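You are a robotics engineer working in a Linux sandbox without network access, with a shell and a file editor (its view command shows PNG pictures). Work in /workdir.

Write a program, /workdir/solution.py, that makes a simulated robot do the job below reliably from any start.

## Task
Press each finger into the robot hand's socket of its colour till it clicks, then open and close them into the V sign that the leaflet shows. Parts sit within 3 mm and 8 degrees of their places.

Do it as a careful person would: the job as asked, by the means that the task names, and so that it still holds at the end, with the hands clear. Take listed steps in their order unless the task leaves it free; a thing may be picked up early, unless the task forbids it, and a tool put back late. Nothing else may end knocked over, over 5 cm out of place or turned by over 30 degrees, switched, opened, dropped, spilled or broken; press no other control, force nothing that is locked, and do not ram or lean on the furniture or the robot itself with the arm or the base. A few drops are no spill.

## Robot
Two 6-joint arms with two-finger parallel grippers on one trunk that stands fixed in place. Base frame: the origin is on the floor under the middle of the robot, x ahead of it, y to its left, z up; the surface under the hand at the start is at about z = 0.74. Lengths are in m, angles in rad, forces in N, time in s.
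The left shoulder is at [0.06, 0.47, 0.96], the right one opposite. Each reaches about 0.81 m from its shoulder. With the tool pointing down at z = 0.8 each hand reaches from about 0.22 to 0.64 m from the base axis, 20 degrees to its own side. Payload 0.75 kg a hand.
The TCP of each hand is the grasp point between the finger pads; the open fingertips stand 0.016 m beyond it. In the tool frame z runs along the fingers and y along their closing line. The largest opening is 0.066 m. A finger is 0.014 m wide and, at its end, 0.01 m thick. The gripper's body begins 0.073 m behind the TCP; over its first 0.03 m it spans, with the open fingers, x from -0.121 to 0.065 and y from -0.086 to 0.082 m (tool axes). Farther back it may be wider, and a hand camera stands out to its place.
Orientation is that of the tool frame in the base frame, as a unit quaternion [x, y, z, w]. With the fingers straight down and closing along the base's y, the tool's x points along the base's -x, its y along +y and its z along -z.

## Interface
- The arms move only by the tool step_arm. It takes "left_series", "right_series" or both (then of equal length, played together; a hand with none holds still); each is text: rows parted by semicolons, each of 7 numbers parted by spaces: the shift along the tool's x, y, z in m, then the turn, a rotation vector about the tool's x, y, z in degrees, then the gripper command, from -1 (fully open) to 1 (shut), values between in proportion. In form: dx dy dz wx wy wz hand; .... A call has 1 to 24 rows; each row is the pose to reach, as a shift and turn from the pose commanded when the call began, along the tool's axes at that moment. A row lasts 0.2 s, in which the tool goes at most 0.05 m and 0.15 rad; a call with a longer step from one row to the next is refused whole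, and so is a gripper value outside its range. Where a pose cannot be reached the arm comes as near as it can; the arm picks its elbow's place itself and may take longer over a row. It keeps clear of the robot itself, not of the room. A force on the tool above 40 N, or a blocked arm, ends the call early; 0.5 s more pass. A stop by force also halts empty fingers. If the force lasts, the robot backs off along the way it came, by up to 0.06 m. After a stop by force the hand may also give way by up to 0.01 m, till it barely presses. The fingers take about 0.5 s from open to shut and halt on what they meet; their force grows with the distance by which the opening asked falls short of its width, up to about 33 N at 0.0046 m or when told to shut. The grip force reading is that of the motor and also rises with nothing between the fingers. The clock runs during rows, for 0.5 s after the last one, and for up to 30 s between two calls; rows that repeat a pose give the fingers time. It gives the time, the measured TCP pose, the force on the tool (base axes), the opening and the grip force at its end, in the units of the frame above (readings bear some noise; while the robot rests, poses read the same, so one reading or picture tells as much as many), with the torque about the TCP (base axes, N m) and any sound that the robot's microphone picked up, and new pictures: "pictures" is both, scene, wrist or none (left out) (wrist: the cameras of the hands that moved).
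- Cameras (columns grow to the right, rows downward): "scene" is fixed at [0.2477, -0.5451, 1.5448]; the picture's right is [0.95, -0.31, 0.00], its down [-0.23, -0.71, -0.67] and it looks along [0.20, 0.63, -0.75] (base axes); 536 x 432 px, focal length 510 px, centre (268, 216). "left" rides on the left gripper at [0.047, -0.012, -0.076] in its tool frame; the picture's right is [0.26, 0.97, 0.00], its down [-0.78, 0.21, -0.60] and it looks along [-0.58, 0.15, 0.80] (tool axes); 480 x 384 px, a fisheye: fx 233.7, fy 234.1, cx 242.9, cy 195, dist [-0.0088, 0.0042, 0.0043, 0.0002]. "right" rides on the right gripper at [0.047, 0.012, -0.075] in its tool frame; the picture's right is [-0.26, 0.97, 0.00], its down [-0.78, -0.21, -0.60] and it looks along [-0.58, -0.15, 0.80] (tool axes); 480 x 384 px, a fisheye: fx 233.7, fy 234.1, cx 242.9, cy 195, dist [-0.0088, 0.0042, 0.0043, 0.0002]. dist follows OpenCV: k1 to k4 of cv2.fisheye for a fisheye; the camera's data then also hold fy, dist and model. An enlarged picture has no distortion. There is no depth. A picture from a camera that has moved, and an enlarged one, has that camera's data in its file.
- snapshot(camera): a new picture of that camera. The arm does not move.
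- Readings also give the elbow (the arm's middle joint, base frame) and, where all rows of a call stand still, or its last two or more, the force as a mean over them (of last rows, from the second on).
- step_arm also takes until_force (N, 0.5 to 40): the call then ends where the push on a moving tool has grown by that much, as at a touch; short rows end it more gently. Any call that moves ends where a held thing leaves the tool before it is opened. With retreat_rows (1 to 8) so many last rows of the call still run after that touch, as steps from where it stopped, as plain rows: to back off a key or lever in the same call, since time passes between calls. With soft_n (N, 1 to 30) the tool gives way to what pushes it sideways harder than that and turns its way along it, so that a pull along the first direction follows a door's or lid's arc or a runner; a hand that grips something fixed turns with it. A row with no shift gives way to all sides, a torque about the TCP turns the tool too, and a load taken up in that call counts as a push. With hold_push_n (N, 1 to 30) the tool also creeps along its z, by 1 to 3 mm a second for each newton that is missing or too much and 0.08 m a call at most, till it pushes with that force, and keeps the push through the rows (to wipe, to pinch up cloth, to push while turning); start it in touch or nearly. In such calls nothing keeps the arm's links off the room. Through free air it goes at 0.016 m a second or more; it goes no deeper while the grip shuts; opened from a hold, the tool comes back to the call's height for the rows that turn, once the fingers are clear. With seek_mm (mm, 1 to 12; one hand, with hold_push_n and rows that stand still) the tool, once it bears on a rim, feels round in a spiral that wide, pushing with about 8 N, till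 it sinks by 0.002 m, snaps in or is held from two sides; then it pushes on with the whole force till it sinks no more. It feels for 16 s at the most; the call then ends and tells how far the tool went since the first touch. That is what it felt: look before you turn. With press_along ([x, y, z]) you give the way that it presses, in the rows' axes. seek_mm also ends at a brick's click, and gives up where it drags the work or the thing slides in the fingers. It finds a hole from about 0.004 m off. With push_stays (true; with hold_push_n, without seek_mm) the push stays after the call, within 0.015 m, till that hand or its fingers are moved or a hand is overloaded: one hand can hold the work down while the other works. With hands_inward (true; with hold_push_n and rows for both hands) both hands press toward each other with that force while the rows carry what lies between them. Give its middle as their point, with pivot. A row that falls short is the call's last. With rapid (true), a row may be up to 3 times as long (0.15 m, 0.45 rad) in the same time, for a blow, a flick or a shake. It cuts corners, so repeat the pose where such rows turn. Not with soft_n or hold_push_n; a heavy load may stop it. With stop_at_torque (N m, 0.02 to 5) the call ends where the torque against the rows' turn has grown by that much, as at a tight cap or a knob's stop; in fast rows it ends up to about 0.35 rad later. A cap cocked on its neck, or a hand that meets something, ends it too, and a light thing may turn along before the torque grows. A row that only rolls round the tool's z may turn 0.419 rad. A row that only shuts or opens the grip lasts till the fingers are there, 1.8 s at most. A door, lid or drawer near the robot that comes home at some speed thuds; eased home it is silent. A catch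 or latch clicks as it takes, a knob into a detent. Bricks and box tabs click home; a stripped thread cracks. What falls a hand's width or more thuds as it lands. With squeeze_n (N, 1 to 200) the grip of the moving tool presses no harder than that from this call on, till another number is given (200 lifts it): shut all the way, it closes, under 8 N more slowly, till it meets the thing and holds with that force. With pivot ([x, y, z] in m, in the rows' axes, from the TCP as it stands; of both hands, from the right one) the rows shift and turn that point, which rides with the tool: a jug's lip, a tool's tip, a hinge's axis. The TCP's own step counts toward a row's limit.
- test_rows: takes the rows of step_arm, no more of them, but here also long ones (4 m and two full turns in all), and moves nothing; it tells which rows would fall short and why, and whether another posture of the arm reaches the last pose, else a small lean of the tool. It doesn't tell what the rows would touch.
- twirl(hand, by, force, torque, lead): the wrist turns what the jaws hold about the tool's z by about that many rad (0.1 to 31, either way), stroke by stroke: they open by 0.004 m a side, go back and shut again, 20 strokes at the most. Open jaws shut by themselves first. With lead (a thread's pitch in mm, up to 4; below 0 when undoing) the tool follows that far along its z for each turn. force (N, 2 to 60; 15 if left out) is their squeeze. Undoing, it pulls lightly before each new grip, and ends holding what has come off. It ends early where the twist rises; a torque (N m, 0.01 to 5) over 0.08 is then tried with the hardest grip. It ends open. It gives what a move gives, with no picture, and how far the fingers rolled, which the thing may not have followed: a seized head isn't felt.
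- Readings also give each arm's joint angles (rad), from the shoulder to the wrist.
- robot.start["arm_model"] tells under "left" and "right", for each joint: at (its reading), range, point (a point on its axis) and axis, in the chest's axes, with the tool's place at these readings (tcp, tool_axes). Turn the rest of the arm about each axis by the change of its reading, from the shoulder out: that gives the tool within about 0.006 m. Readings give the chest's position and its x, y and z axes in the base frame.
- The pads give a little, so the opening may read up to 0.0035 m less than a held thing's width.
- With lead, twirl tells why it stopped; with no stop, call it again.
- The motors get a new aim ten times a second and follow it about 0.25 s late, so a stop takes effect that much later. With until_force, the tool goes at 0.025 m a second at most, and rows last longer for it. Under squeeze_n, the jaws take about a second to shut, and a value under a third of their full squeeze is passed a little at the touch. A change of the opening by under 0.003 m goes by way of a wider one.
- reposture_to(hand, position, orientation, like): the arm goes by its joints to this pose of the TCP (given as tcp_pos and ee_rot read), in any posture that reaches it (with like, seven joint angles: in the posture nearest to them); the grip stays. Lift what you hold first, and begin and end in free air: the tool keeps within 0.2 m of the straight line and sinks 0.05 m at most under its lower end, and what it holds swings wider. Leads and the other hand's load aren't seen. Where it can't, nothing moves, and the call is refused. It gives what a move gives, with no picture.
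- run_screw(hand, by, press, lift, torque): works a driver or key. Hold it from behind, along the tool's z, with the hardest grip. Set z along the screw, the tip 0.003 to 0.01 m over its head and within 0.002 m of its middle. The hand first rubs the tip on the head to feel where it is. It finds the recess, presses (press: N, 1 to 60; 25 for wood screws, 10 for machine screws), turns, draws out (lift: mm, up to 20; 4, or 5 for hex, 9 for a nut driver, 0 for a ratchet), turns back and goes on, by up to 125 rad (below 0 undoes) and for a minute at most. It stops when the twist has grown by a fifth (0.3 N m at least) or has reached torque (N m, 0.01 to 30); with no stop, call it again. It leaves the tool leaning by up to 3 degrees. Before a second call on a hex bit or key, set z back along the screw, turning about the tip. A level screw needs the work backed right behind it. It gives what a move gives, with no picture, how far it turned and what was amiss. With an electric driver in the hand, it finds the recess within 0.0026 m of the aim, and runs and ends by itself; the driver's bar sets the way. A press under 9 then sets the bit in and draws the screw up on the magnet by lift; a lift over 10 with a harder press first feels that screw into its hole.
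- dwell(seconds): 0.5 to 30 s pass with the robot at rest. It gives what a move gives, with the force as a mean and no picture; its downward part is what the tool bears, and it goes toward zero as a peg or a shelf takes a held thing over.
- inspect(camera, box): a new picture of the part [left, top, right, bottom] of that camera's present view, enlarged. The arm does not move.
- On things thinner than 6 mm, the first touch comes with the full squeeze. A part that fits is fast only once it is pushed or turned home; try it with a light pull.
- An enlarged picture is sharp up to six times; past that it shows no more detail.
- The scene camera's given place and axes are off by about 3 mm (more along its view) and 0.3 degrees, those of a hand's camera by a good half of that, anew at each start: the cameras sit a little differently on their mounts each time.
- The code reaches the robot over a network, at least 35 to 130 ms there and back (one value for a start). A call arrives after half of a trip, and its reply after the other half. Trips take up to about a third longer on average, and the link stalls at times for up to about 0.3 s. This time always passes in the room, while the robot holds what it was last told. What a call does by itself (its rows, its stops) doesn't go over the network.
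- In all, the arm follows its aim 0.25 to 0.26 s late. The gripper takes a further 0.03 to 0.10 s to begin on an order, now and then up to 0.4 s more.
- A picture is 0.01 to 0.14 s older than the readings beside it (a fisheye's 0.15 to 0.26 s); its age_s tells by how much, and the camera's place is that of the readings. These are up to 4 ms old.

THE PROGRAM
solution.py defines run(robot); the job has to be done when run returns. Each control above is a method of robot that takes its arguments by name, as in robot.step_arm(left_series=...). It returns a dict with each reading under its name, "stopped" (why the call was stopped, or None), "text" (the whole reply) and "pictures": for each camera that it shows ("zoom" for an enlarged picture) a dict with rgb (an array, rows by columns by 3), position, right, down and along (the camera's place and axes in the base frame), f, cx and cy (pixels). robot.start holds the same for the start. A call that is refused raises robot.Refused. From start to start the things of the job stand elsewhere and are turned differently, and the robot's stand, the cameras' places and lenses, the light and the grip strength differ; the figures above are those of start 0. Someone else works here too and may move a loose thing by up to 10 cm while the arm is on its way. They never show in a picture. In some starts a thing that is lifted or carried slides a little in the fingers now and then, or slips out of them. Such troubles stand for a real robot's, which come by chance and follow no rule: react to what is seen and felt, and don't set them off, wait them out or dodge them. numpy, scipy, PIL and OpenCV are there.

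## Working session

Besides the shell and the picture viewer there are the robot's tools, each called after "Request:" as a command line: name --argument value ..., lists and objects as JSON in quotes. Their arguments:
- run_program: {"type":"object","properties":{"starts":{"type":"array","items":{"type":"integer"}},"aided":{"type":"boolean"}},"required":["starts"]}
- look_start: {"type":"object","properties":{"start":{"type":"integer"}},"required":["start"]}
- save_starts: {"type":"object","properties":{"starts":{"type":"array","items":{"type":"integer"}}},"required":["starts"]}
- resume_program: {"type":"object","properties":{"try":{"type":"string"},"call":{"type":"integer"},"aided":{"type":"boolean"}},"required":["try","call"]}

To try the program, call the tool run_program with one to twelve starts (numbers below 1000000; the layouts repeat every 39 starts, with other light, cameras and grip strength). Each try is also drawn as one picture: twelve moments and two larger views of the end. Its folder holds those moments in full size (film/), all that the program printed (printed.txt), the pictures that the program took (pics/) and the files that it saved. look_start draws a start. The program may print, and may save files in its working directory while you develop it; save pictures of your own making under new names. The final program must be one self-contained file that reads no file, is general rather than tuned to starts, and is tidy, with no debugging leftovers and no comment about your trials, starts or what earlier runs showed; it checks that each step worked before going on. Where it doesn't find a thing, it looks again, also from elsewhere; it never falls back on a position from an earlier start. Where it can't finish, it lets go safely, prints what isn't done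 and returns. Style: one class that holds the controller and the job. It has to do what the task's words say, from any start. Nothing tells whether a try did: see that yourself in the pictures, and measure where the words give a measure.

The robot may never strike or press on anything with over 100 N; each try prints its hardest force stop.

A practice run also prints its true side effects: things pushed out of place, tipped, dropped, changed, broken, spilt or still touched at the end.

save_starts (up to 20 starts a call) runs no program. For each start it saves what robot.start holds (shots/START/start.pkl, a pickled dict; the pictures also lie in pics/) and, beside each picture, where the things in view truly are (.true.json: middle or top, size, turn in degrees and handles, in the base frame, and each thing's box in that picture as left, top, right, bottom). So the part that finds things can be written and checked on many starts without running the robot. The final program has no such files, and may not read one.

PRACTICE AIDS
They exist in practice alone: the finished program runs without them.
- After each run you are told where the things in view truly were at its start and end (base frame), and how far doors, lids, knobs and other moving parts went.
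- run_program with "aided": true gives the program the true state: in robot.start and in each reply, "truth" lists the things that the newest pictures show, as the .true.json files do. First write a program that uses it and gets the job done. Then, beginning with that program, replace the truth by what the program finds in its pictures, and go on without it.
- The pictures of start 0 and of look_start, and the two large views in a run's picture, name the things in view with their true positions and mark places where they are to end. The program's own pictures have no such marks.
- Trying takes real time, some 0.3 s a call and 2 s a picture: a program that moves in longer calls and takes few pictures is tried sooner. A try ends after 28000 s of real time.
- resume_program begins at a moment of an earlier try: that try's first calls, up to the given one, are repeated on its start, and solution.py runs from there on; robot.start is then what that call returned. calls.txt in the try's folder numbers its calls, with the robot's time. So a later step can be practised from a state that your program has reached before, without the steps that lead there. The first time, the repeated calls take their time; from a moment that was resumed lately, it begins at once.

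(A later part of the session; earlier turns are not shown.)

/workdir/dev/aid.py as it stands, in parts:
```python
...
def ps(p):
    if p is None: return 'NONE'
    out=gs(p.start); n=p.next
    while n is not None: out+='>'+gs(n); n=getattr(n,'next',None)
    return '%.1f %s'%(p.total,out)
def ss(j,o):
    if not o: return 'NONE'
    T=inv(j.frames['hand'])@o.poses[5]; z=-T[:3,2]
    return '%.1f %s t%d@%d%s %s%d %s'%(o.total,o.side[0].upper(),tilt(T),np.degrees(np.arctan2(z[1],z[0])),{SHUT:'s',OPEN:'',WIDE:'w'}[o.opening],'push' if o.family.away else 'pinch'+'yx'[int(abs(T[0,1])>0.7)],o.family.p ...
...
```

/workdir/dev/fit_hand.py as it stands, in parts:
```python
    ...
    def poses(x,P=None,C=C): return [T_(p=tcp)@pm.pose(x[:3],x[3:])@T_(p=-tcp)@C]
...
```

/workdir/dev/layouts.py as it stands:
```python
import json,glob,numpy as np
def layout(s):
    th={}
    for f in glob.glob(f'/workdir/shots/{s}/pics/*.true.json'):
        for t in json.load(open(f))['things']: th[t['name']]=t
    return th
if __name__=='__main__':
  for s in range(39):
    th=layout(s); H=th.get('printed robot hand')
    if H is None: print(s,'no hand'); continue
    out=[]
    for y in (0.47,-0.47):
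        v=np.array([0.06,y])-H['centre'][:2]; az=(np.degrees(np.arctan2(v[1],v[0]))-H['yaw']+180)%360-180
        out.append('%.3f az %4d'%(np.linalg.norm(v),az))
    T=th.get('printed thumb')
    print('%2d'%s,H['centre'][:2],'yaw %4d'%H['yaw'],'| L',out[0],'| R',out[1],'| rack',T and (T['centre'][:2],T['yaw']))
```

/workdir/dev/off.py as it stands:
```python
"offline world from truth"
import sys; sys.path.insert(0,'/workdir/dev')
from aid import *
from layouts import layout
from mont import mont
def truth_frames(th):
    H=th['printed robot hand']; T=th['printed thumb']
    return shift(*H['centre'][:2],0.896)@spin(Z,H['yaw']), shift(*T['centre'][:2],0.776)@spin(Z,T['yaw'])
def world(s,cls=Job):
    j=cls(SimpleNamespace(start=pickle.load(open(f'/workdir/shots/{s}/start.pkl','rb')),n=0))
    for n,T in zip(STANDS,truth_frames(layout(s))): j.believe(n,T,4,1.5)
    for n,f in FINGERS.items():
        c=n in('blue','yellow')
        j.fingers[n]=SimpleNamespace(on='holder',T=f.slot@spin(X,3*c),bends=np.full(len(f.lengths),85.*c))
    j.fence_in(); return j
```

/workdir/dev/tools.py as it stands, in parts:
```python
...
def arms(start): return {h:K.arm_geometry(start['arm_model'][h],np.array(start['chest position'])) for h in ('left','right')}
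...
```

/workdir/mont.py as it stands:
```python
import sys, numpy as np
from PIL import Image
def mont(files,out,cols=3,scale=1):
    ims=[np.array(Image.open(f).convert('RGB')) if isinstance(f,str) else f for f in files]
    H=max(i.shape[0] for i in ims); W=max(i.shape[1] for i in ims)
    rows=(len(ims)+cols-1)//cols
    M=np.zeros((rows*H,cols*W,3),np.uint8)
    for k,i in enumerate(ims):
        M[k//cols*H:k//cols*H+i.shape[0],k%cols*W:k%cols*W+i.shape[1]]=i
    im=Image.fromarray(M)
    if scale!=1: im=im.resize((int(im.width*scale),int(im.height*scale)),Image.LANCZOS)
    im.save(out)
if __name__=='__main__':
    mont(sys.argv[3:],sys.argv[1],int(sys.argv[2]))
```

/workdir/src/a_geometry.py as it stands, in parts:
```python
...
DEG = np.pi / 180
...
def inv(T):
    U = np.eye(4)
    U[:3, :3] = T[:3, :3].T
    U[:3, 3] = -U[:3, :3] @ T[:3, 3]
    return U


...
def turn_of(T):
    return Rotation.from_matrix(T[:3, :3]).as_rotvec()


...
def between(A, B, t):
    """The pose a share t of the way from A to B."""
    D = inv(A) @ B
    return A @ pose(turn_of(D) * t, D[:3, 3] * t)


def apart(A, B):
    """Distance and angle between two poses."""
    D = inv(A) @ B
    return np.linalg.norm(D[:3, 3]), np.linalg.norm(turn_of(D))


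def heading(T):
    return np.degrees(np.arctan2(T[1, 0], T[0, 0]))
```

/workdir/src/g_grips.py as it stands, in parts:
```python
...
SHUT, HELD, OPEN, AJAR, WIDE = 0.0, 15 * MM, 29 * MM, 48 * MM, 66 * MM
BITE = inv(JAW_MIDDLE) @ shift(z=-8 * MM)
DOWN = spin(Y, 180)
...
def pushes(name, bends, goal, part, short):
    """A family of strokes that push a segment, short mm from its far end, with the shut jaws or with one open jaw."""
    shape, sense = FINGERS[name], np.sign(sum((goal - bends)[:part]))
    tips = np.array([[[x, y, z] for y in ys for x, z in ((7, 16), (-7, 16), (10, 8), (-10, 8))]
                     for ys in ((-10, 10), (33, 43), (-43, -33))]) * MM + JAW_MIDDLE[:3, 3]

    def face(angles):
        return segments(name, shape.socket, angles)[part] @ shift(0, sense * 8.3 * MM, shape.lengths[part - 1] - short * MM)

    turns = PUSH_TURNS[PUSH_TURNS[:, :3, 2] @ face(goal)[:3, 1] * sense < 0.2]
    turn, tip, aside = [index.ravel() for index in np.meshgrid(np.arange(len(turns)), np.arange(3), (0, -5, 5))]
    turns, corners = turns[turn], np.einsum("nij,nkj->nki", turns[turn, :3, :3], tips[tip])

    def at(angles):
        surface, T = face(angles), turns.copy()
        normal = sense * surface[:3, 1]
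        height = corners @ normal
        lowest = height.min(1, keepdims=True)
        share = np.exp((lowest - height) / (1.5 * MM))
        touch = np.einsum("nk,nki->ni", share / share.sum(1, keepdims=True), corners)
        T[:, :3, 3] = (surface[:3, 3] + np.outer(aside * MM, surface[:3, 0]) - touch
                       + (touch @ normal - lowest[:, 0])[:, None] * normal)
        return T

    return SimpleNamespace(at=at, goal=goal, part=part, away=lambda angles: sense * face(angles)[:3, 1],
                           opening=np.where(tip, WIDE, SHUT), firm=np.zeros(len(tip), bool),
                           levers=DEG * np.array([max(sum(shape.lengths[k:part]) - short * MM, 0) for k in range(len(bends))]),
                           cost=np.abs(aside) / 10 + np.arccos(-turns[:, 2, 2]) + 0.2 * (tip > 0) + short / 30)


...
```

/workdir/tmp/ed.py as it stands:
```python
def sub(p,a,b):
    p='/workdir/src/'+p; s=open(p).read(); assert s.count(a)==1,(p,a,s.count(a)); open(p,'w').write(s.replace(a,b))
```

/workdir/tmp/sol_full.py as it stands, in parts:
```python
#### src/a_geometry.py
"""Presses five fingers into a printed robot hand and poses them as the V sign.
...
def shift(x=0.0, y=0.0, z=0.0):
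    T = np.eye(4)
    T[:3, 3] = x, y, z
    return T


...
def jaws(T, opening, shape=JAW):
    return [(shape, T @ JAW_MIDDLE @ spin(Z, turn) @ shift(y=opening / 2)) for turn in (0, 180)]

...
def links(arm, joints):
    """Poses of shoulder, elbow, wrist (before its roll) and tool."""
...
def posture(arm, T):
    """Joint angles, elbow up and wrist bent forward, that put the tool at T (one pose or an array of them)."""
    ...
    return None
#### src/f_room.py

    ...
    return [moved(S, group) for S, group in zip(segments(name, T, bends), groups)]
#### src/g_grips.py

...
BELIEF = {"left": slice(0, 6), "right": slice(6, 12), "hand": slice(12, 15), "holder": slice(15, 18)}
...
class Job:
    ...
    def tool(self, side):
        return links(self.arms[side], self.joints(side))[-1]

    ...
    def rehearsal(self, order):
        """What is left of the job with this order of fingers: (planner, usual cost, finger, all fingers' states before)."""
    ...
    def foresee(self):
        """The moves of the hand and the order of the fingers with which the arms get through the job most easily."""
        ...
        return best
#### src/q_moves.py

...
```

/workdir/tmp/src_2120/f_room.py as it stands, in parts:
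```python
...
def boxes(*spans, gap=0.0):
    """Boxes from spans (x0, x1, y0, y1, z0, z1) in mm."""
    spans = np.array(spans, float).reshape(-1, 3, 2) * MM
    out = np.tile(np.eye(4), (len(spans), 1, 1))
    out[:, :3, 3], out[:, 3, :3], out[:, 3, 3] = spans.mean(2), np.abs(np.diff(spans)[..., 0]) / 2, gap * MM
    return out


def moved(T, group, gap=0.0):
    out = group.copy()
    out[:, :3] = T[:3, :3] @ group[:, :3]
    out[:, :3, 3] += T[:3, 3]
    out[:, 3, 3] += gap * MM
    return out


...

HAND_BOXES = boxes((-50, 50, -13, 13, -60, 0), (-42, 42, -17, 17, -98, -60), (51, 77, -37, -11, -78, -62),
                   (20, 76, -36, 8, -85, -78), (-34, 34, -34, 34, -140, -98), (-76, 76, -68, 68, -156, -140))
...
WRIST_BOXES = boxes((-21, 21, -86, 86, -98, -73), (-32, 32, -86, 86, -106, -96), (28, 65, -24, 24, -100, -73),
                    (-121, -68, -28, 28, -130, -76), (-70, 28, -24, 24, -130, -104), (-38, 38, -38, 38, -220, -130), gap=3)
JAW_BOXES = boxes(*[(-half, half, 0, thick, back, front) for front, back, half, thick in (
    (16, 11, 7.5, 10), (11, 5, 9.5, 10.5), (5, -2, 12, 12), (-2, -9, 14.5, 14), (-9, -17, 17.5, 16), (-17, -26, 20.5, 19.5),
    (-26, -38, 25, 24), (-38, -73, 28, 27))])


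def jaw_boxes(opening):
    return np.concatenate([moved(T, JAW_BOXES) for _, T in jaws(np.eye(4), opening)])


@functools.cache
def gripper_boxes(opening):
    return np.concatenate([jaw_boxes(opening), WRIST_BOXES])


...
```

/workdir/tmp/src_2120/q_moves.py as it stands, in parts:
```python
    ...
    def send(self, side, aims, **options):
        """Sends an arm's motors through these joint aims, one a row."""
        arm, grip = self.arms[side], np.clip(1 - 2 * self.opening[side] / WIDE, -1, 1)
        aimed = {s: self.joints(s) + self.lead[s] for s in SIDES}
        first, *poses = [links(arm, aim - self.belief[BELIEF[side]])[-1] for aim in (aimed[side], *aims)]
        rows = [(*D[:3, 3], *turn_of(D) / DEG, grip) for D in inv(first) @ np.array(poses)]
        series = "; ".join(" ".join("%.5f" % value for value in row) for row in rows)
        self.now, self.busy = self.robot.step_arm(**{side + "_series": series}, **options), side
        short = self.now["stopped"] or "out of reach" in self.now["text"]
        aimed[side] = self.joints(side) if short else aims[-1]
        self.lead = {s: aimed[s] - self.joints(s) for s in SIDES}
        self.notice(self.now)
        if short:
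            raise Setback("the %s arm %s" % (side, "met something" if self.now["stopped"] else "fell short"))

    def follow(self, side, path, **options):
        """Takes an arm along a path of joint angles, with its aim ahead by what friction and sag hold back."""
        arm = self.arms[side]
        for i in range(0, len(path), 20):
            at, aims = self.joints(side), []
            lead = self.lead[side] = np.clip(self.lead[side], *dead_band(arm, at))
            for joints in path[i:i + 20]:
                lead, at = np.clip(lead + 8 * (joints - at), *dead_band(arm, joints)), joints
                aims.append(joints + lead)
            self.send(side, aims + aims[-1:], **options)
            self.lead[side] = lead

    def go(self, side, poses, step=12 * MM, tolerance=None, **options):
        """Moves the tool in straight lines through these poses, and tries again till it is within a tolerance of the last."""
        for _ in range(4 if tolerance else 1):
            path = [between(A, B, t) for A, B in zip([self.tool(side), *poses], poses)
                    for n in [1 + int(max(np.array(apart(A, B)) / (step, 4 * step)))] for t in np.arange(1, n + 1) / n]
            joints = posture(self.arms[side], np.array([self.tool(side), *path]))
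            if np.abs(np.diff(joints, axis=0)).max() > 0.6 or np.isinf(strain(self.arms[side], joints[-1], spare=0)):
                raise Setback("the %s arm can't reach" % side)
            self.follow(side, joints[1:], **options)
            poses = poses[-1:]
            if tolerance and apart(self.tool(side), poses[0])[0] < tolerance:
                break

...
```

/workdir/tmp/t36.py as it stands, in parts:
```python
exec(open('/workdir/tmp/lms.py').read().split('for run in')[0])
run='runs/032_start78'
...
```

```bash
cd /workdir && cat src/s_fetch.py src/t_pose.py src/u_run.py
```

```text
    # ------------------------------------------------------------ from the holder into the hand

    def come_near(self, side, anchor, poses, focus):
        """Brings the tool from afar to the last of these poses and corrects their anchor frame on the way.

        The poses and the focus, which the camera is to watch, are given in the anchor's frame.
        """
        obstacles = np.concatenate([self.obstacles(), self.arm_room(OTHER[side], 0)])
        base = self.frame(anchor)
        way = [inv(base) @ T for T in self.way_out(side, base @ poses[0], self.carried(side), obstacles)[::-1]] + poses
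        self.travel(side, base @ way[0])
        self.look([side], carry(base, focus), {anchor: (3, 7)}, search=True)
        if anchor in STANDS:
            self.learn(side, anchor, carry(base, focus))
        for leg in way[:-len(poses)], poses:
            if leg:
                self.go(side, [self.frame(anchor) @ T for T in leg])
                self.look([side], carry(self.frame(anchor), focus), {anchor: (1, 2)})

    def home_in(self, side, target, focus, loose, tolerance):
        """Moves to target() and looks again, till the tool is as close to what the picture then asks for as friction allows."""
        for allowed in tolerance * np.array([1, 1.3, 1.7, 2.1, 2.5, 3]):
            self.go(side, [target()], 6 * MM, allowed)
            self.look([side], focus, loose)
            log('       home %.1f of %.1f'%(apart(self.tool(side), target())[0]*1000,allowed*1000))
            if apart(self.tool(side), target())[0] < allowed + tolerance / 2:
                return
        raise Setback("the %s arm doesn't settle on its mark" % side)

    def take(self, name, side, grip):
        """Closes an arm's jaws on a finger."""
        anchor = self.fingers[name].on
        self.jaws_to(side, OPEN)
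        T = self.fingers[name].T @ grip.T
        self.come_near(side, anchor, backed(T, 26), T[:3, 3])
        focus, loose = carry(self.frame(anchor), T[:3, 3]), {anchor: (1, 2), name: (2, 0.7, 3)}
        self.look([side], focus, loose)
        for back in (18, 0):
            self.home_in(side, lambda: backed(self.place_of(name) @ grip.T, back)[0], focus, loose, 1.0 * MM)
        self.jaws_to(side, SHUT)
        if not 14 * MM < self.now[side + "_grip_width"] < 20 * MM:
            raise Setback("the grip on the %s finger failed" % name)
        self.assign(name, side, inv(self.tool(side)) @ self.place_of(name))

    def check_hold(self, name):
        side = self.fingers[name].on
        self.look([side], self.tool(side)[:3, 3], {name: SLIPPED}, search=True)

    def let_go(self, side, opening=OPEN):
        """Opens the jaws and takes them clear."""
        self.jaws_to(side, opening)
        self.go(side, backed(self.tool(side), 26))
        self.withdraw(side)
        self.level()

    def stuck(self, name):
        """Whether the holder has come up with a finger that was just lifted."""
        rest, slot, held = self.frames["holder"], FINGERS[name].slot, self.place_of(name)
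        picture, results = self.close_up(self.fingers[name].on, held[:3, 3]), []
        for self.frames["holder"] in rest, held @ inv(slot):
            results.append(self.match([picture], held[:3, 3], {"holder": (3, 4)}, True))
        self.frames["holder"], best = rest, max(results, key=lambda result: result.score)
        log('       stuck?', [round(r.score,1) for r in results], 'share %.2f out %.1f'%(best.share, 1000*apart(best.frames["holder"] @ slot, held)[0]))
        return best.share > SURE and apart(best.frames["holder"] @ slot, held)[0] < 10 * MM

    def pick(self, name, option):
        """Takes up a finger and checks how it lies in the jaws."""
        side, before = option.side, self.fingers[name]
        self.park(OTHER[side])
        self.take(name, side, option.grip)
        start = self.tool(side)
        self.go(side, [shift(z=26 * MM) @ start], 6 * MM, 4 * MM)
        if before.on == "holder" and self.stuck(name):
            self.go(side, [start], 4 * MM)
            self.assign(name, "holder", before.T)
            raise Setback("the %s finger sticks in the holder" % name)
        self.withdraw(side)
        self.level()
        self.check_hold(name)

    def pass_on(self, name, plan):
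        """Hands a finger over to the other arm."""
        giver, taker = plan.start.side, plan.next.side
        self.park(taker)
        self.travel(giver, plan.meeting.T @ plan.start.grip.T)
        self.check_hold(name)
        self.take(name, taker, plan.next.grip)
        self.let_go(giver)
        self.check_hold(name)

    def set_in(self, name):
        """Lowers a held finger into its socket and presses it home, with the other arm's camera watching from the side."""
        def above(height):
            return self.frames["hand"] @ socket @ shift(z=height * MM) @ inv(self.fingers[name].T)

        def look():
            self.look(eyes, focus, loose)
            *aside, height = carry(self.offset(name), -14 * MM * Z) / MM
            return np.hypot(*aside), height + 14

        side, socket = self.fingers[name].on, FINGERS[name].socket
        self.park(OTHER[side])
        self.come_near(side, "hand", [inv(self.frames["hand"]) @ above(40)], socket[:3, 3])
        seat = self.frames["hand"] @ socket
        eyes, focus, loose = [side], carry(seat, 10 * MM * Z), {"hand": (1, 2), name: GRIPPED}
        self.check_hold(name)
        look()
        self.go(side, [above(28)], 3 * MM)
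        look()
        gap = carry(seat, np.array(list(itertools.product((-4, 4), (-4, 4), (0, 7, 14, 21)))) * MM)
        if self.watch(OTHER[side], gap, lambda rays: 2 * (1 - np.abs(rays @ seat[:3, 0]))):
            eyes, loose = [side, OTHER[side]], {**loose, OTHER[side]: (0.5, 1.5)}
        heights = []
        for _ in range(16):
            aside, height = look()
            heights.append(height)
            if height < 7 or name in self.clicked:
                return self.press(name, look)
            if len(heights) > 2 and np.ptp(heights[-3:]) < 1.5 and height < 15:
                break
            if height > 19:
                height = max(height - 10, (height + 14) / 2)
            elif height > 13 and aside > 1.2:
                height = height - 1 if height > 16 else 21
            else:
                height = max(height - 6, 4)
            self.go(side, [above(height)], 3 * MM, 1.2 * MM if height > 15 else None)
        raise Setback("the %s finger doesn't go into its socket" % name)

    def press(self, name, look):
        """Presses a held finger down its socket till it clicks."""
        side, arm = self.fingers[name].on, self.arms[self.fingers[name].on]
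        for _ in range(11):
            if name in self.clicked or self.now[side + "_force"][2] > 24:
                break
            aim = links(arm, self.joints(side) + self.lead[side])[-1]
            self.send(side, [posture(arm, shift(*-down * MM * self.frames["hand"][:3, 2]) @ aim) for down in (1.5, 3, 3)])
        look()
        if name not in self.clicked:
            raise Setback("the %s finger didn't click" % name)

    def release(self, name):
        """Leaves a held finger in its socket."""
        side = self.fingers[name].on
        self.send(side, [self.joints(side) + np.mean(dead_band(self.arms[side], self.joints(side)), 0)] * 2)
        self.assign(name, "hand", FINGERS[name].socket)
        self.let_go(side)

    def put_down(self, name):
        """Lays a held finger as flat as it can on a free part of the table."""
        side, options = self.fingers[name].on, []
        carried, middle = self.carried(side), finger_points(name, self.fingers[name].T, self.fingers[name].bends).mean(0)
        for turn in PUSH_TURNS[::3]:
            group = moved(turn, carried)
            depth = np.max((np.abs(group[:, 2, :3]) * group[:, 3, :3]).sum(1) + group[:, 3, 3] - group[:, 2, 3])
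            poses = np.array([shift(x, y, TABLE + depth + 3 * MM) @ turn
                              for x in (0.27, 0.33, 0.4, 0.47) for y in np.arange(-0.3, 0.31, 0.06)])
            costs = self.effort(side, np.stack([poses, shift(z=0.07) @ poses], 1)) + (carry(turn, middle)[2] + depth) / (5 * MM)
            options += [SimpleNamespace(T=T, cost=cost) for T, cost in zip(poses, costs)]
        around = self.obstacles(gap=15)
        for best in cheapest(options, lambda o: self.tightness(side, [(o.T, carried), (shift(z=0.07) @ o.T, carried)], around)):
            self.park(OTHER[side])
            self.travel(side, shift(z=0.07) @ best.T)
            self.go(side, [best.T], 6 * MM)
            self.assign(name, "table", self.place_of(name))
            self.let_go(side)

    def fetch(self, name):
        """Takes a finger from wherever it is into its socket."""
        for _ in range(6):
            plan = self.route(name)
            if plan is None:
                break
            if self.fingers[name].on not in SIDES:
                self.pick(name, plan.start)
            elif plan.next:
                self.pass_on(name, plan)
            else:
                self.set_in(name)
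                return self.release(name)
        raise NoWay("no way to set the %s finger in" % name)

    # ------------------------------------------------------------ making the sign

    def stroke(self, name, plan):
        """Makes a stroke on a seated finger, in short steps with a look after each."""
        def look():
            self.look([side], self.tool(side)[:3, 3], loose)
            return self.fingers[name].bends

        def clear_of(angles):
            return [self.frames["hand"] @ T[i] for T in stand_off(family, angles)]

        side, family, i, loose = plan.side, plan.family, plan.index, {"hand": (1, 2), name: SEATED}
        self.park(OTHER[side])
        self.jaws_to(side, plan.opening)
        bends = self.fingers[name].bends
        self.come_near(side, "hand", [stand_off(family, bends)[1][i]], family.at(bends)[i][:3, 3])
        self.go(side, [between(*clear_of(look()), 0.5)])
        look()
        self.home_in(side, lambda: clear_of(self.fingers[name].bends)[0], self.tool(side)[:3, 3], loose, 1.0 * MM)
        aim = bends = self.fingers[name].bends
        if not family.away:
            self.jaws_to(side, SHUT, squeeze=20 if family.firm[i] else 4)
        left = abs(family.levers @ (family.goal - bends))
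        change, lost, wound = (family.goal - bends) / left, 0.0, 0.0
        loose[name] = (0, 0, np.where(np.arange(len(bends)) < family.part, 5, 0.3))
        while left > 0.8 * MM and lost < 8 * MM and np.abs(family.goal - bends)[family.levers > 0].max() > 3:
            step, hand = np.clip(0.55 * (left - wound) + 0.5 * MM, MM, 9 * MM), self.frames["hand"]
            if family.firm[i] or step < 5 * MM:
                aim, hand = bends, self.tool(side) @ inv(family.at(bends)[i])
            self.go(side, [hand @ family.at(aim + share * step * change)[i] for share in (1 / 3, 2 / 3, 1)], 4 * MM)
            aim, self.fingers[name].bends = aim + step * change, np.clip(bends + step * change, 0, 95)
            bends, before = look(), left
            left = family.levers @ (family.goal - bends) * np.sign(family.levers @ change)
            lag = step - (before - left)
            lost, wound = lost + lag, max(wound / 2 + lag, 0)
            log('      reach %.1f done %.1f of %.1f'%(step*1000,lost*1000,left*1000))
        self.jaws_to(side, plan.opening)
        ends = clear_of(bends)
        self.go(side, [shift(*(self.tool(side) - self.frames["hand"] @ family.at(bends)[i])[:3, 3]) @ T for T in ends], 6 * MM)
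        look()
        self.withdraw(side)
        self.level()

    def amiss(self, name):
        """By how many degrees a finger's worst hinge differs from the sign."""
        return np.abs(self.fingers[name].bends - SIGN[name]).max()

    def pose_finger(self, name):
        for _ in range(10):
            plan = self.stroke_plan(name) if self.amiss(name) > SLACK else None
            if plan is None:
                break
            self.stroke(name, plan)
        if self.amiss(name) > LIMIT:
            raise NoWay("no way to bring the %s finger into the sign" % name)

    def review(self):
        """Measures, from two sides if it can, each seated finger's hinges and how deep it sits."""
        seated = {name: self.fingers[name] for name in FINGERS if name in self.clicked}
        points = np.vstack([carry(T, thing.point[::60]) for thing, T in self.shown({"hand": self.frames["hand"]}, seated)[1:]])
        across = self.frames["hand"][:3, 0]
        for side in SIDES:
            self.park(side)
        eyes = [side for side in SIDES if self.watch(side, points, lambda rays: 4 * np.abs(np.abs(rays @ across) - 0.8))]
        if not eyes:
            raise Setback("no view of the sign")
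        loose = {"hand": (1, 2), **{side: (0.5, 1.5) for side in eyes[1:]}, **{name: (0, (0, 0, 0.5), 5) for name in seated}}
        result = self.look(eyes, points.mean(0), loose)
        for name in seated:
            if result.shares[name] < 0.25 or self.offset(name)[2, 3] > 3 * MM:
                self.clicked.remove(name)
            else:
                self.fingers[name].T = FINGERS[name].socket
        self.level()

    # ------------------------------------------------------------ the whole job

    def move_hand(self, place):
        """Slides the hand by its palm to another place. A grip from above takes some of its weight."""
        here = self.frames["hand"]
        option = self.hold_for(here, place)
        if option is None:
            raise NoWay("no way to hold the hand")
        side, grip = option.side, option.grip
        self.park(OTHER[side])
        self.jaws_to(side, AJAR)
        self.come_near(side, "hand", backed(grip.T, 40), grip.T[:3, 3])
        for T in backed(grip.T, 30, 0):
            self.home_in(side, lambda: self.frames["hand"] @ T, carry(here, grip.T[:3, 3]), {"hand": (1, 2)}, 1.2 * MM)
        self.jaws_to(side, SHUT)
        if not 21 * MM < self.now[side + "_grip_width"] < 30 * MM:
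            raise Setback("the grip on the hand failed")
        here, start = self.upright("hand", self.belief), self.tool(side)
        self.go(side, [shift(z=4 * MM * grip.above) @ start], 2 * MM)
        try:
            self.go(side, [between(here, place, t) @ inv(here) @ start for t in (0.25, 0.5, 0.75, 1)], 5 * MM)
        finally:
            self.believe("hand", self.tool(side) @ inv(start) @ here, 8, 4)
        self.let_go(side, AJAR)
        self.jaws_to(side, WIDE)
        self.find("hand")

    def free(self, side):
        """Takes an arm out of whatever it was doing; it keeps hold only of a loose finger."""
        name, width = self.load(side), self.now[side + "_grip_width"]
        if name in self.clicked:
            self.release(name)
        elif name and np.linalg.norm(self.offset(name)[:3, 3]) < 22 * MM:
            self.go(side, [shift(z=26 * MM) @ self.tool(side)], 6 * MM)
        elif not name and self.opening[side] == SHUT and width > 5 * MM:
            self.let_go(side, OPEN if width < 21 * MM else AJAR)
        self.withdraw(side)

    def regroup(self):
        """Frees both arms and finds out afresh where things are."""
        for side in sorted(SIDES, key=lambda side: side != self.busy):
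            self.free(side)
            if not self.load(side):
                self.jaws_to(side, WIDE)
        self.level()
        for name in STANDS:
            self.take_stock(name)
        for name, f in self.fingers.items():
            if f.on == "table":
                self.assign(name, "nowhere", f.T)
            if self.fingers[name].on == "nowhere":
                self.search(name, self.spot_finger, f.T)

    def undone(self):
        return ["the %s finger isn't %s" % (name, "as the sign shows it" if name in self.clicked else "in its socket")
                for name in FINGERS if name not in self.clicked or self.amiss(name) > LIMIT]

    def work(self):
        """Does what is left of the job. A step is left out only if no place for the hand allows them all."""
        def attempt(step, names):
            for name in names:
                try:
                    step(name)
                except NoWay:
                    if plan.total < HOPELESS:
                        raise

        self.regroup() if self.ground else self.survey()
        plan = self.foresee()
        log('foresee', plan.total, plan.order, [(T[:2,3].round(2), round(heading(T))) for T in plan.stops])
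        for place in plan.stops:
            self.move_hand(place)
        attempt(self.fetch, [name for name in plan.order if name not in self.clicked])
        for _ in range(2):
            attempt(self.pose_finger, [name for name in SIGN if name in self.clicked])
            self.review()
            if max(map(self.amiss, SIGN)) < SLACK + 1:
                break
        if self.undone() and plan.total < HOPELESS:
            raise Setback(self.undone()[0])

    def finish(self, side):
        """Leaves an arm empty and out of the way."""
        self.free(side)
        if self.load(side):
            self.put_down(self.load(side))
        self.park(side)

    def tries(self, step, count):
        """Repeats a step till it goes through, so many times at most."""
        for _ in range(count):
            try:
                return step()
            except (Setback, self.robot.Refused, ValueError) as trouble:
                print("Setback:", trouble)
                log('SETBACK', traceback.format_exc(-3))
                self.shunned.append((self.busy, self.joints(self.busy)))

    def run(self):
        self.tries(self.work, 10)
        for side in sorted(SIDES, key=lambda side: side != self.busy):
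            self.tries(functools.partial(self.finish, side), 3)
        print("Not done: " + "; ".join(self.undone()) if self.undone() else "The hand shows the V sign.")


def run(robot):
    Job(robot).run()
```

```bash
cd /workdir && cat solution.py && wc -l dev/*.py && cat dev/aid.py | cut -c1-260 && cat tmp/t32.py && cat tr.sh ts.sh
```

```text
import sys; sys.path.insert(0,'/workdir/dev')
from aid import *
def run(robot):
    j=Dev(Spy(robot))
    try: j.run()
    except Exception as e:
        log(traceback.format_exc()); print(repr(e))
    j.dump()
  126 dev/aid.py
   41 dev/ba.py
   50 dev/base.py
  103 dev/ctl.py
   40 dev/fit_fing.py
   30 dev/fit_fing2.py
   20 dev/fit_hand.py
   16 dev/layouts.py
   14 dev/lib.py
   15 dev/off.py
    9 dev/plot.py
   59 dev/pm.py
   52 dev/tools.py
  575 total
"dev wrapper: tracing, overlays, truth"
import glob as _g, sys, os, pickle, time, traceback, linecache
sys.path.insert(0,'/workdir/dev'); sys.path.insert(0,'/workdir')
_src=''.join(open(f).read() for f in sorted(_g.glob('/workdir/src/*.py')))
linecache.cache['SOL']=(len(_src),None,_src.splitlines(True),'SOL')
exec(compile(_src,'SOL','exec'))
np.set_printoptions(precision=4, suppress=True, linewidth=250)
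def pr(T): return '(%s mm, %s deg)'%(np.round(T[:3,3]*1000,1),np.round(np.degrees(turn_of(T)),1))
def overlay(pic,scene,blockers=(),scale=1.25):
    e=visible_edges(pic,scene,blockers,most=3000); im=cv2.resize(pic['rgb'],None,fx=scale,fy=scale,interpolation=cv2.INTER_CUBIC)
    for p,n,c,r in zip(e.pixel,e.normal,e.channel,e.rise):
        q=(p+0.5)*scale-0.5; t=np.array([n[1],-n[0]])*1.2
        col=(0,255,255) if c!=WHITE else ((255,0,255) if r==0 else (0,255,0))
        cv2.line(im,tuple(np.round((q-t)*16).astype(int)),tuple(np.round((q+t)*16).astype(int)),col,1,cv2.LINE_AA,4)
    return im
def tilt(T): return int(round(np.degrees(np.arccos(np.clip(-T[2,2],-1,1)))))
def stilt(g):
    z=g.T[:3,2]; return int(round(np.degrees(np.arctan2(z[1] if abs(g.T[0,1])>0.7 else -z[0],-z[2]))))
def gs(o):
    p=(o.grip.T@inv(BITE))[:3,3]/MM
    return o.side[0].upper()+('held' if not hasattr(o.grip,'tilt') else '')+'(%d,%d)%s%d'%(p[1],p[2],'x' if abs(o.grip.T[0,1])>0.7 else 'y',stilt(o.grip))
def ps(p):
    if p is None: return 'NONE'
    out=gs(p.start); n=p.next
    while n is not None: out+='>'+gs(n); n=getattr(n,'next',None)
    return '%.1f %s'%(p.total,out)
def ss(j,o):
    if not o: return 'NONE'
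    T=inv(j.frames['hand'])@o.poses[5]; z=-T[:3,2]
    return '%.1f %s t%d@%d%s %s%d %s'%(o.total,o.side[0].upper(),tilt(T),np.degrees(np.arctan2(z[1],z[0])),{SHUT:'s',OPEN:'',WIDE:'w'}[o.opening],'push' if o.family.away else 'pinch'+'yx'[int(abs(T[0,1])>0.7)],o.family.part,','.join('%d'%x for x in o.family.go
WORD=dict(blue='little finger',red='index finger',green='ring finger',yellow='long finger',orange='thumb')
LOG=open('trace.txt','w') if os.getcwd()!='/workdir' else sys.stdout
def log(*a,**k): print(*a,file=LOG,flush=True,**k)
class Spy:
    "counts calls, keeps truth"
    def __init__(s,robot):
        s.r=robot; s.start=robot.start; s.Refused=getattr(robot,'Refused',Exception); s.n=0; s.truth={}; s.note(robot.start)
    def note(s,r):
        for t in r.get('truth',[]) or []: s.truth[t['name']]=t
    def __getattr__(s,name):
        def f(**k):
            r=getattr(s.r,name)(**k); s.n+=1; s.note(r)
            extra=[l[:230] for l in r['text'].split('\n') if not l.startswith(('left_','right_','clock','chest','truth','right joints','left joints','stops so')) and 'f, cx and cy' not in l and l.strip()]
            if name=='step_arm':
                h='left' if 'left_series' in k else 'right'
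                log('  #%d t=%.0f %s rows %d p'%(s.n,r['clock'],h[0].upper(),k[h+'_series'].count(';')+1),np.array(r[h+'_tcp_pos']),'F',r[h+'_force'],'w %.1f'%(r[h+'_grip_width']*1000),'ff',r[h+'_finger_force'],*extra)
            elif extra: log('  #%d'%s.n,name,*extra)
            return r
        return f
def traced(cls,names):
    for n in names:
        def wrap(n=n,f=getattr(cls,n)):
            def g(s,*a,**k):
                log('>',n,*[x for x in a if isinstance(x,(str,int,float))],'[call %d]'%s.robot.n); s.dump(); return f(s,*a,**k)
            return g
        if hasattr(cls,n): setattr(cls,n,wrap())
class Dev(Job):
    nov=0
    def dump(s):
        if os.getcwd()=='/workdir': return
        d={k:v for k,v in s.__dict__.items() if k!='robot'}; d['now']={k:v for k,v in s.now.items() if k not in('pictures','truth')}
        d['lenses']={k:{**{a:b for a,b in p.items() if a!='gradients'},'rgb':np.zeros(p['rgb'].shape[:2]+(0,))} for k,p in s.lenses.items()}
        f='st%04d.pkl'%s.robot.n
        if not os.path.exists(f): pickle.dump((d,s.robot.truth),open(f,'wb'))
    def match(s,pictures,focus,loose,search=False):
        s.nov+=1
        pickle.dump(dict(pictures=[{**{k:v for k,v in p.items() if k!='gradients'},'rgb':cv2.imencode('.jpg',p['rgb'],[1,96,cv2.IMWRITE_JPEG_SAMPLING_FACTOR,cv2.IMWRITE_JPEG_SAMPLING_FACTOR_444])[1]} for p in pictures],focus=focus,loose=loose,search=search,fra
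        t=time.time(); r=Job.match(s,pictures,focus,loose,search)
        cv2.imwrite('ov%03d.jpg'%s.nov,show(r)[...,::-1],[cv2.IMWRITE_JPEG_QUALITY,88])
        log('  ov%03d'%s.nov,''.join(p['eye'][0].upper() for p in pictures),'+'.join(loose),'S'*search,'share %.2f n %d'%(r.share,r.found.sum()),*['%s %.2f'%(n[:3],r.shares[n]) for n in loose if n in FINGERS],'x',' '.join('%.1f'%v for v in (r.x*r.spread)[r.spr
        return r
    def look(s,eyes,focus,loose,search=False):
        r=Job.look(s,eyes,focus,loose,search); side=eyes[0]
        for n in loose:
            if n in STANDS and 'printed robot hand' in s.robot.truth:
                t=s.robot.truth['printed robot hand' if n=='hand' else 'finger holder']; T=shift(*t['centre'][:2],TABLE+STANDS[n].height)@spin(Z,t['yaw'])@shift(y=-0.008*(n=='holder'))
                E=inv(s.tool(side))@T@inv(s.frames[n])@s.tool(side)
                if search and side not in loose: log('       toolerr',side,pr(E),'q',s.joints(side).round(2))
            if n in FINGERS:
                t=[s.robot.truth.get(WORD[n]+x,{}).get('now') for x in(' link',' tip')]
                log('      ',n,s.fingers[n].on,'bends',s.fingers[n].bends.round(1),'true',t,*(['seat',pr(s.offset(n)),'peg',(carry(s.offset(n),-14*MM*Z)/MM).round(1),'T',s.true_off(n)] if 'hand' in loose and s.fingers[n].on in SIDES else []))
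        return r
    def true_off(s,n):
        H,t=s.robot.truth['printed robot hand'],s.robot.truth.get(WORD[n]+(' link' if n!='orange' else ' tip'))
        return t and ((carry(inv(shift(*H['centre'][:2],0.896)@spin(Z,H['yaw'])@FINGERS[n].socket),t['pivot'])-18*MM*Z)/MM).round(0)
    def learn(s,side,name,focus):
        Job.learn(s,side,name,focus); log('       learnt',side,(s.belief[BELIEF[side]]/DEG).round(1),name,(s.belief[BELIEF[name]]/[MM,MM,DEG]).round(1),'true',[(t['centre'][:2],t['yaw']) for t in [s.robot.truth.get('printed robot hand' if name=='hand' else 'fi
    def follow(s,side,path,**k):
        q0=s.joints(side); Job.follow(s,side,path,**k); pickle.dump((side,q0,np.array(path),s.joints(side),s.robot.n),open('follows.pkl','ab'))
    def send(s,side,aims,**k):
        q0,l0=s.joints(side),s.lead[side].copy()
        try: Job.send(s,side,aims,**k)
        finally: pickle.dump((side,q0,l0,np.array(aims),s.joints(side),s.now[side+'_force'],s.robot.n,k),open('sends.pkl','ab'))
    def route(s,name,*a):
        t=time.time(); p=Job.route(s,name,*a); a or log('plan',name,ps(p),'%.0fs'%(time.time()-t)); return p
    def stroke_plan(s,name,*a):
        t=time.time(); p=Job.stroke_plan(s,name,*a); a or log('plan',name,s.fingers[name].bends.round(0),ss(s,p),'%.0fs'%(time.time()-t)); return p
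    def from_truth(s):
        for side in SIDES:
            s.send(side,[s.joints(side)])
        th=s.robot.truth
        if 'printed robot hand' not in th or 'printed thumb' not in th: s.robot.snapshot(camera='scene')
        H=th['printed robot hand']; T=th['printed thumb']
        s.believe('hand',shift(*H['centre'][:2],0.896)@spin(Z,H['yaw']),4,1.5); s.believe('holder',shift(*T['centre'][:2],0.776)@spin(Z,T['yaw']),4,1.5)
        log('mounts',[pr(inv(s.reading(h))@s.reading(h)@s.mounts[h]) for h in SIDES])
        for n,f in FINGERS.items():
            c=n in('blue','yellow')
            s.fingers[n]=SimpleNamespace(on='holder',T=f.slot@spin(X,3*c),bends=np.full(len(f.lengths),85.*c))
        s.fence_in()
traced(Dev,['travel','withdraw','park','come_near','home_in','take','check_hold','let_go','pick','pass_on','set_in','press','release','stroke','pose_finger','watch','recognise','spot_stand','spot_finger','take_stock','put_down','locate','revisit','regroup','mo

def replay(run,n):
    import glob
    d=pickle.load(open(sorted(glob.glob('/workdir/runs/%s*/lk%03d.pkl'%(run,n)))[0],'rb'))
    for p in d['pictures']:
        if p['rgb'].ndim<3: p['rgb']=cv2.imdecode(p['rgb'],1)
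    j=Job.__new__(Job); j.frames,j.fingers,j.now,j.opening=d['frames'],d['fingers'],d['now'],d['opening']; j.belief,j.mounts,j.arms=d['belief'],d['mounts'],d['arms']
    return j,SimpleNamespace(**d)
def show(r):
    ims=[overlay(v.picture,v.build(r.x),v.blockers(r.x)) for v in r.views]; h=max(i.shape[0] for i in ims)
    return np.hstack([np.pad(i,((0,h-len(i)),(0,0),(0,0))) for i in ims])
def restore(run,n,robot=None):
    import glob
    d,truth=pickle.load(open(sorted(glob.glob('/workdir/runs/%s*/st%04d.pkl'%(run,n)))[0],'rb'))
    j=Dev.__new__(Dev); j.__dict__.update(d); j.robot=Spy(robot) if robot else SimpleNamespace(); j.robot.n=n; j.robot.truth={**truth,**getattr(j.robot,'truth',{})}; j.nov=0
    return j
import sys; sys.path.insert(0,'/workdir/dev')
from off import *
import aid
aid.log=lambda *a:None
for s in eval(sys.argv[1]):
    j=world(s); t=time.time()
    b=j.foresee(); dt=time.time()-t
    if b.stops: j.frames['hand']=b.stops[-1]
    out=[]
    for pl,us,n,j.fingers in j.rehearsal(b.order)[:5]:
        if n in CURLED: out.append(n[:2]+' '+ps(j.route(n)))
    print('=> %d total %.1f slides %d %.0fs'%(s,b.total,len(b.stops),dt),b.order[0],*out,flush=True)
#!/bin/bash
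# tr.sh RUN [from-regex]: compact trace
d=$(ls -d /workdir/runs/$1* | head -1)
grep -v '^  #.*rows.*ff [0-9.-]*$' $d/trace.txt | grep -v '^> \(travel\|park\|withdraw\|home_in\|come_near\)' | sed 's/ | err.*$//' | grep -v '^ *~*^*~*$\|aid.py\|log(' | cut -c1-${W:-200}
#!/bin/bash
# stroke summary
./tr.sh $1 | grep '^plan\|bends\|reach\|Setback\|heard\|stopped\|learnt' | sed 's/ seat.*//; s/^ *//' | awk '/^reach/{printf "  %s/%s/%s\n",$2,$4,$6; next} /bends/{sub(/^.*bends /,""); printf "%s%s", (last?"\n":""), $0; last=0; b=1; printf " ; "; next} {print "\n" $0}' | grep -v '^$' | sed 's/true //g; s/  */ /g' | cut -c1-${W:-260}
```

```bash
cd /workdir && cp -r src tmp/src_2345 && cat > tmp/e40.py <<'EOF'
import sys; sys.path.insert(0,'/workdir/tmp')
from ed import sub
sub('f_room.py','''HAND_BOXES = boxes((-50, 50, -13, 13, -60, 0),''','''HAND_BOXES = boxes((-50, 52, -13, 13, -60, 0),''')
sub('f_room.py','''JAW_BOXES = boxes(*[(-half, half, 0, thick, back, front) for front, back, half, thick in (
    (16, 11, 7.5, 10), (11, 5, 9.5, 10.5), (5, -2, 12, 12), (-2, -9, 14.5, 14), (-9, -17, 17.5, 16), (-17, -26, 20.5, 19.5),
    (-26, -38, 25, 24), (-38, -73, 28, 27))])


def jaw_boxes(opening):
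    return np.concatenate([moved(T, JAW_BOXES) for _, T in jaws(np.eye(4), opening)])


@functools.cache
def gripper_boxes(opening):
    return np.concatenate([jaw_boxes(opening), WRIST_BOXES])
''','''JAW_SLICES = ((16, 11, -7, 8, 10), (11, 5, -8, 10.5, 10.5), (5, -2, -10, 14.5, 12), (-2, -9, -12, 18.7, 14),
              (-9, -17, -14.5, 21.7, 16), (-17, -26, -17, 24.7, 19.5), (-26, -38, -21, 29.2, 24), (-38, -73, -24, 32.2, 27))


@functools.cache
def gripper_boxes(opening):
    face = opening / MM / 2
    spans = [(x0, x1, s * face, s * (face + thick), back, front) for s in (1, -1) for front, back, x0, x1, thick in JAW_SLICES]
    return np.concatenate([boxes(*spans), WRIST_BOXES])
''')
sub('g_grips.py','BITE = inv(JAW_MIDDLE) @ shift(z=-8 * MM)','BITE = shift(z=-8 * MM)')
sub('g_grips.py','''    tips = np.array([[[x, y, z] for y in ys for x, z in ((7, 16), (-7, 16), (10, 8), (-10, 8))]
                     for ys in ((-10, 10), (33, 43), (-43, -33))]) * MM + JAW_MIDDLE[:3, 3]''','''    tips = np.array([[[x, y, z] for y in ys for x, z in ((7, 16), (-7, 16), (10, 8), (-8, 8))]
                     for ys in ((-10, 10), (33, 43), (-43, -33))]) * MM''')
EOF
python tmp/e40.py; grep -n "jaw_boxes\|JAW_BOXES\|JAW_MIDDLE" src/*.py dev/aid.py dev/off.py; cat dev/off.py
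```

```text
src/c_models.py:83:JAW_MIDDLE = shift(x=4.2 * MM)
src/c_models.py:90:    return [(shape, T @ JAW_MIDDLE @ spin(Z, turn) @ shift(y=opening / 2)) for turn in (0, 180)]
"offline world from truth"
import sys; sys.path.insert(0,'/workdir/dev')
from aid import *
from layouts import layout
from mont import mont
def truth_frames(th):
    H=th['printed robot hand']; T=th['printed thumb']
    return shift(*H['centre'][:2],0.896)@spin(Z,H['yaw']), shift(*T['centre'][:2],0.776)@spin(Z,T['yaw'])
def world(s,cls=Job):
    j=cls(SimpleNamespace(start=pickle.load(open(f'/workdir/shots/{s}/start.pkl','rb')),n=0))
    for n,T in zip(STANDS,truth_frames(layout(s))): j.believe(n,T,4,1.5)
    for n,f in FINGERS.items():
        c=n in('blue','yellow')
        j.fingers[n]=SimpleNamespace(on='holder',T=f.slot@spin(X,3*c),bends=np.full(len(f.lengths),85.*c))
    j.fence_in(); return j
```

```bash
cd /workdir && cat > tmp/e41.py <<'EOF'
import sys; sys.path.insert(0,'/workdir/tmp')
from ed import sub
sub('a_geometry.py','''def heading(T):''','''def in_steps(poses, length, angle):
    """The poses after the first, with as many between them as keep each step under a length and an angle."""
    return np.array([between(A, B, t) for A, B in zip(poses, poses[1:])
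                     for n in [1 + int(max(np.array(apart(A, B)) / (length, angle)))] for t in np.arange(1, n + 1) / n])


def heading(T):''')
sub('q_moves.py','''        first, *poses = [links(arm, aim - self.belief[BELIEF[side]])[-1] for aim in (aimed[side], *aims)]
        rows = [(*D[:3, 3], *turn_of(D) / DEG, grip) for D in inv(first) @ np.array(poses)]
''','''        poses = [links(arm, aim - self.belief[BELIEF[side]])[-1] for aim in (aimed[side], *aims)]
        rows = [(*D[:3, 3], *turn_of(D) / DEG, grip) for D in inv(poses[0]) @ in_steps(poses, 0.049, 0.147)]
''')
sub('q_moves.py','''        for i in range(0, len(path), 20):''','''        for i in range(0, len(path), 18):''')
sub('q_moves.py','''path[i:i + 20]''','''path[i:i + 18]''')
sub('q_moves.py','''            path = [between(A, B, t) for A, B in zip([self.tool(side), *poses], poses)
                    for n in [1 + int(max(np.array(apart(A, B)) / (step, 4 * step)))] for t in np.arange(1, n + 1) / n]
            joints = posture(self.arms[side], np.array([self.tool(side), *path]))
''','''            path = in_steps([self.tool(side), *poses], step, 4 * step)
            joints = posture(self.arms[side], np.array([self.tool(side), *path]))
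''')
EOF
python tmp/e41.py; ./bak.sh; export OMP_NUM_THREADS=1 OPENBLAS_NUM_THREADS=1; (timeout 560 python tmp/t32.py "[2,5,7,4]" > tmp/o1.txt 2>&1 &) ; timeout 560 python tmp/t32.py "[10,15,38]"; sleep 5; cat tmp/o1.txt
```

```text
=> 10 total 6.3 slides 0 51s blue bl 2.0 R(0,20)x-10 ye 6.5 R(-44,21)x0>L(0,20)x-70
=> 15 total 7.3 slides 2 124s blue bl 2.8 L(-34,20)x20 ye 4.7 R(-44,21)x20
=> 38 total 9.2 slides 3 85s blue bl 2.2 R(-34,20)x20 ye 3.5 R(-44,21)x20
=> 2 total 3.4 slides 0 51s blue bl 4.9 R(-34,20)x10>L(0,20)x-80 ye 5.7 R(-44,21)x10>L(0,20)x-80
=> 5 total 3.9 slides 1 88s blue bl 3.4 L(-34,20)x30 ye 5.3 R(-44,21)x50>L(0,20)x-20
=> 7 total 3.3 slides 0 24s blue bl 3.6 L(-34,20)x20 ye 9.7 R(-44,21)x0>L(0,20)x-90>R(-44,21)x110>L(0,20)x0
=> 4 total 4.6 slides 0 38s orange bl 2.7 R(-34,20)x10 ye 3.2 R(-44,21)x0
```

```bash
cd /workdir && cat > tmp/t33.py <<'EOF'
import sys; sys.path.insert(0,'/workdir/dev')
from off import *
import aid
for s in eval(sys.argv[1]):
    j=world(s); t=time.time()
    b=j.foresee(); dt=time.time()-t
    if b.stops: j.frames['hand']=b.stops[-1]
    out=[]
    for pl,us,n,j.fingers in j.rehearsal(b.order):
        p=pl(n)
        out.append(n[:2]+' '+(ps(p) if us>5 else ss(j,p)))
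    print('=> %d total %.1f slides %d %.0fs'%(s,b.total,len(b.stops),dt),b.order[0],'\n     '+' | '.join(out),flush=True)
EOF
export OMP_NUM_THREADS=1 OPENBLAS_NUM_THREADS=1; (timeout 560 python tmp/t33.py "[2,7,0]" > tmp/o1.txt 2>&1 &) ; timeout 560 python tmp/t33.py "[4,10,13,16,17]"; sleep 5; cat tmp/o1.txt
```

```text
   better 5.6 cost 0.0 slides 0 [ 0.31 -0.01] 90 blue red or 4.2 ye 1.3
   better 4.6 cost 0.0 slides 0 [ 0.31 -0.01] 90 orange green or 4.2 ye 1.3 or 4.8 or 3.2
=> 4 total 4.6 slides 0 43s orange 
     or 9.7 R(0,68)y0>L(0,20)y-120>R(0,68)y-20 | bl 2.7 R(-34,20)x10 | ye 3.2 R(-44,21)x0 | gr 2.1 R(0,57)x0 | re 4.0 R(0,38)y-8 | ye 2.7 R t9@-144 pinchx1 45,85 | ye 4.3 L t50@-27 pinchy2 40,8 | ye 1.9 L t45@-19w push2 0,0 | gr 1.5 R t20@180s push2 70,0 | gr 2.1 L t84@-22 pinchy2 30,87 | gr 1.7 R t20@-160w push1 86,87 | or 3.0 L t60@-40w push1 86
   better 6.3 cost 0.0 slides 0 [0.37 0.05] 97 blue red or 1.9 ye 2.1 gr 1.5 or 0.6
=> 10 total 6.3 slides 0 42s blue 
     bl 2.0 R(0,20)x-10 | ye 6.5 R(-44,21)x0>L(0,20)x-70 | gr 3.3 R(0,90)y-37 | re 4.6 R(0,89)y-48 | or 8.4 R(0,68)y-50>L(0,20)y60 | ye 3.2 L t6@-58 pinchx1 45,85 | ye 5.1 L t20@79 pinchx2 50,60 | ye 1.9 L t45@-19w push2 0,0 | gr 2.0 R t20@140w push2 70,0 | gr 4.5 L t15@77 pinchx2 30,45 | gr 2.0 R t32@-180w push1 86,87 | or 3.6 L t60@-19w push1 86
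   better 5.4 cost 3.9 slides 1 [0.46 0.15] -90 blue red ye 1.3
=> 13 total 5.4 slides 1 36s blue 
     bl 2.2 L(-34,20)x10 | ye 7.8 R(-44,21)x50>L(0,20)x-20 | gr 5.1 L(0,90)y-47 | re 4.4 L(0,89)y-28 | or 6.2 R(0,68)y40 | ye 1.4 L t10@-134 pinchx1 45,85 | ye 0.8 L t14@119 pinchx2 50,8 | ye 1.6 L t32@-80w push2 0,0 | gr 1.5 L t20@-160s push2 70,0 | gr 2.0 L t47@-82 pinchx2 30,87 | gr 1.6 L t20@-180w push1 86,87 | or 3.1 L t32@-59w push1 86
   better 5.8 cost 0.0 slides 0 [0.47 0.18] 103 blue red or 2.2 ye 2.2 gr 1.0
=> 16 total 5.8 slides 0 72s blue 
     bl 2.5 L(0,20)x-10 | ye 5.4 R(-44,21)x20>L(0,20)x-70 | gr 5.8 R(0,90)y-7>L(0,38)y63 | re 3.5 L(0,38)y-8 | or 8.7 L(0,68)y-30>R(0,20)y-120>L(0,68)y30 | ye 3.2 L t6@-58 pinchx1 45,85 | ye 5.2 L t20@79 pinchx2 50,60 | ye 2.0 L t45@-19w push2 0,0 | gr 2.0 L t32@119w push2 70,0 | gr 4.0 L t17@114 pinchx2 30,45 | gr 3.0 L t20@160w push1 86,87 | or 3.1 L t60@-40w push1 86
   better 7.7 cost 4.1 slides 1 [0.4  0.15] -60 blue red gr 0.5 ye 0.9 re 1.7 or 0.5
   better 3.4 cost 0.0 slides 0 [0.44 0.13] 101 blue red or 1.5 ye 1.4 gr 0.3
=> 2 total 3.4 slides 0 46s blue 
     bl 4.9 R(-34,20)x10>L(0,20)x-80 | ye 5.7 R(-44,21)x10>L(0,20)x-80 | gr 5.9 R(0,90)y-37>L(0,38)y63 | re 5.6 R(0,38)y-48>L(0,89)y72 | or 8.0 R(0,68)y-50>L(0,20)y60 | ye 3.1 L t6@-58 pinchx1 45,85 | ye 4.4 L t61@2 pinchy2 50,8 | ye 1.9 L t45@-19w push2 0,0 | gr 2.1 L t32@119w push2 70,0 | gr 2.2 L t84@-22 pinchy2 30,87 | gr 3.3 L t32@120w push1 86,87 | or 3.0 L t60@-40w push1 86
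   better 3.3 cost 0.0 slides 0 [0.39 0.07] -147 blue red ye 3.2
=> 7 total 3.3 slides 0 25s blue 
     bl 3.6 L(-34,20)x20 | ye 9.7 R(-44,21)x0>L(0,20)x-90>R(-44,21)x110>L(0,20)x0 | gr 3.8 R(0,38)y43 | re 3.5 R(0,89)y32 | or 4.4 R(0,68)y30 | ye 1.4 L t10@-134 pinchx1 45,85 | ye 2.7 L t56@-17 pinchy2 40,8 | ye 1.5 L t20@-80w push2 0,0 | gr 1.8 L t10@-100w push2 70,0 | gr 2.3 L t93@-39 pinchy2 30,87 | gr 1.8 L t20@-140w push1 86,87 | or 3.1 L t45@-40w push1 86
   better 6.8 cost 0.0 slides 0 [0.44 0.14] -3 blue red gr 0.4 or 3.9 or 2.4
   better 6.0 cost 4.0 slides 1 [0.4  0.09] -60 blue red gr 1.2 re 0.7
   better 5.3 cost 4.0 slides 1 [0.4  0.09] -60 blue orange gr 1.2 re 0.7
=> 0 total 5.3 slides 1 334s blue 
     bl 3.2 R(-34,20)x50 | ye 6.0 R(-44,21)x20 | gr 7.7 R(0,38)y13>L(0,7)y180>R(0,57)x50 | or 5.1 R(0,68)y40 | re 3.8 R(0,56)x31 | ye 1.4 L t10@-134 pinchx1 45,85 | ye 0.8 L t23@106 pinchx2 50,8 | ye 2.0 L t45@-120s push2 0,0 | gr 1.5 L t10@-160s push2 70,0 | gr 2.1 R t84@-22 pinchy2 30,87 | gr 1.6 L t20@-180w push1 86,87 | or 3.2 R t60@-19w push1 86
```

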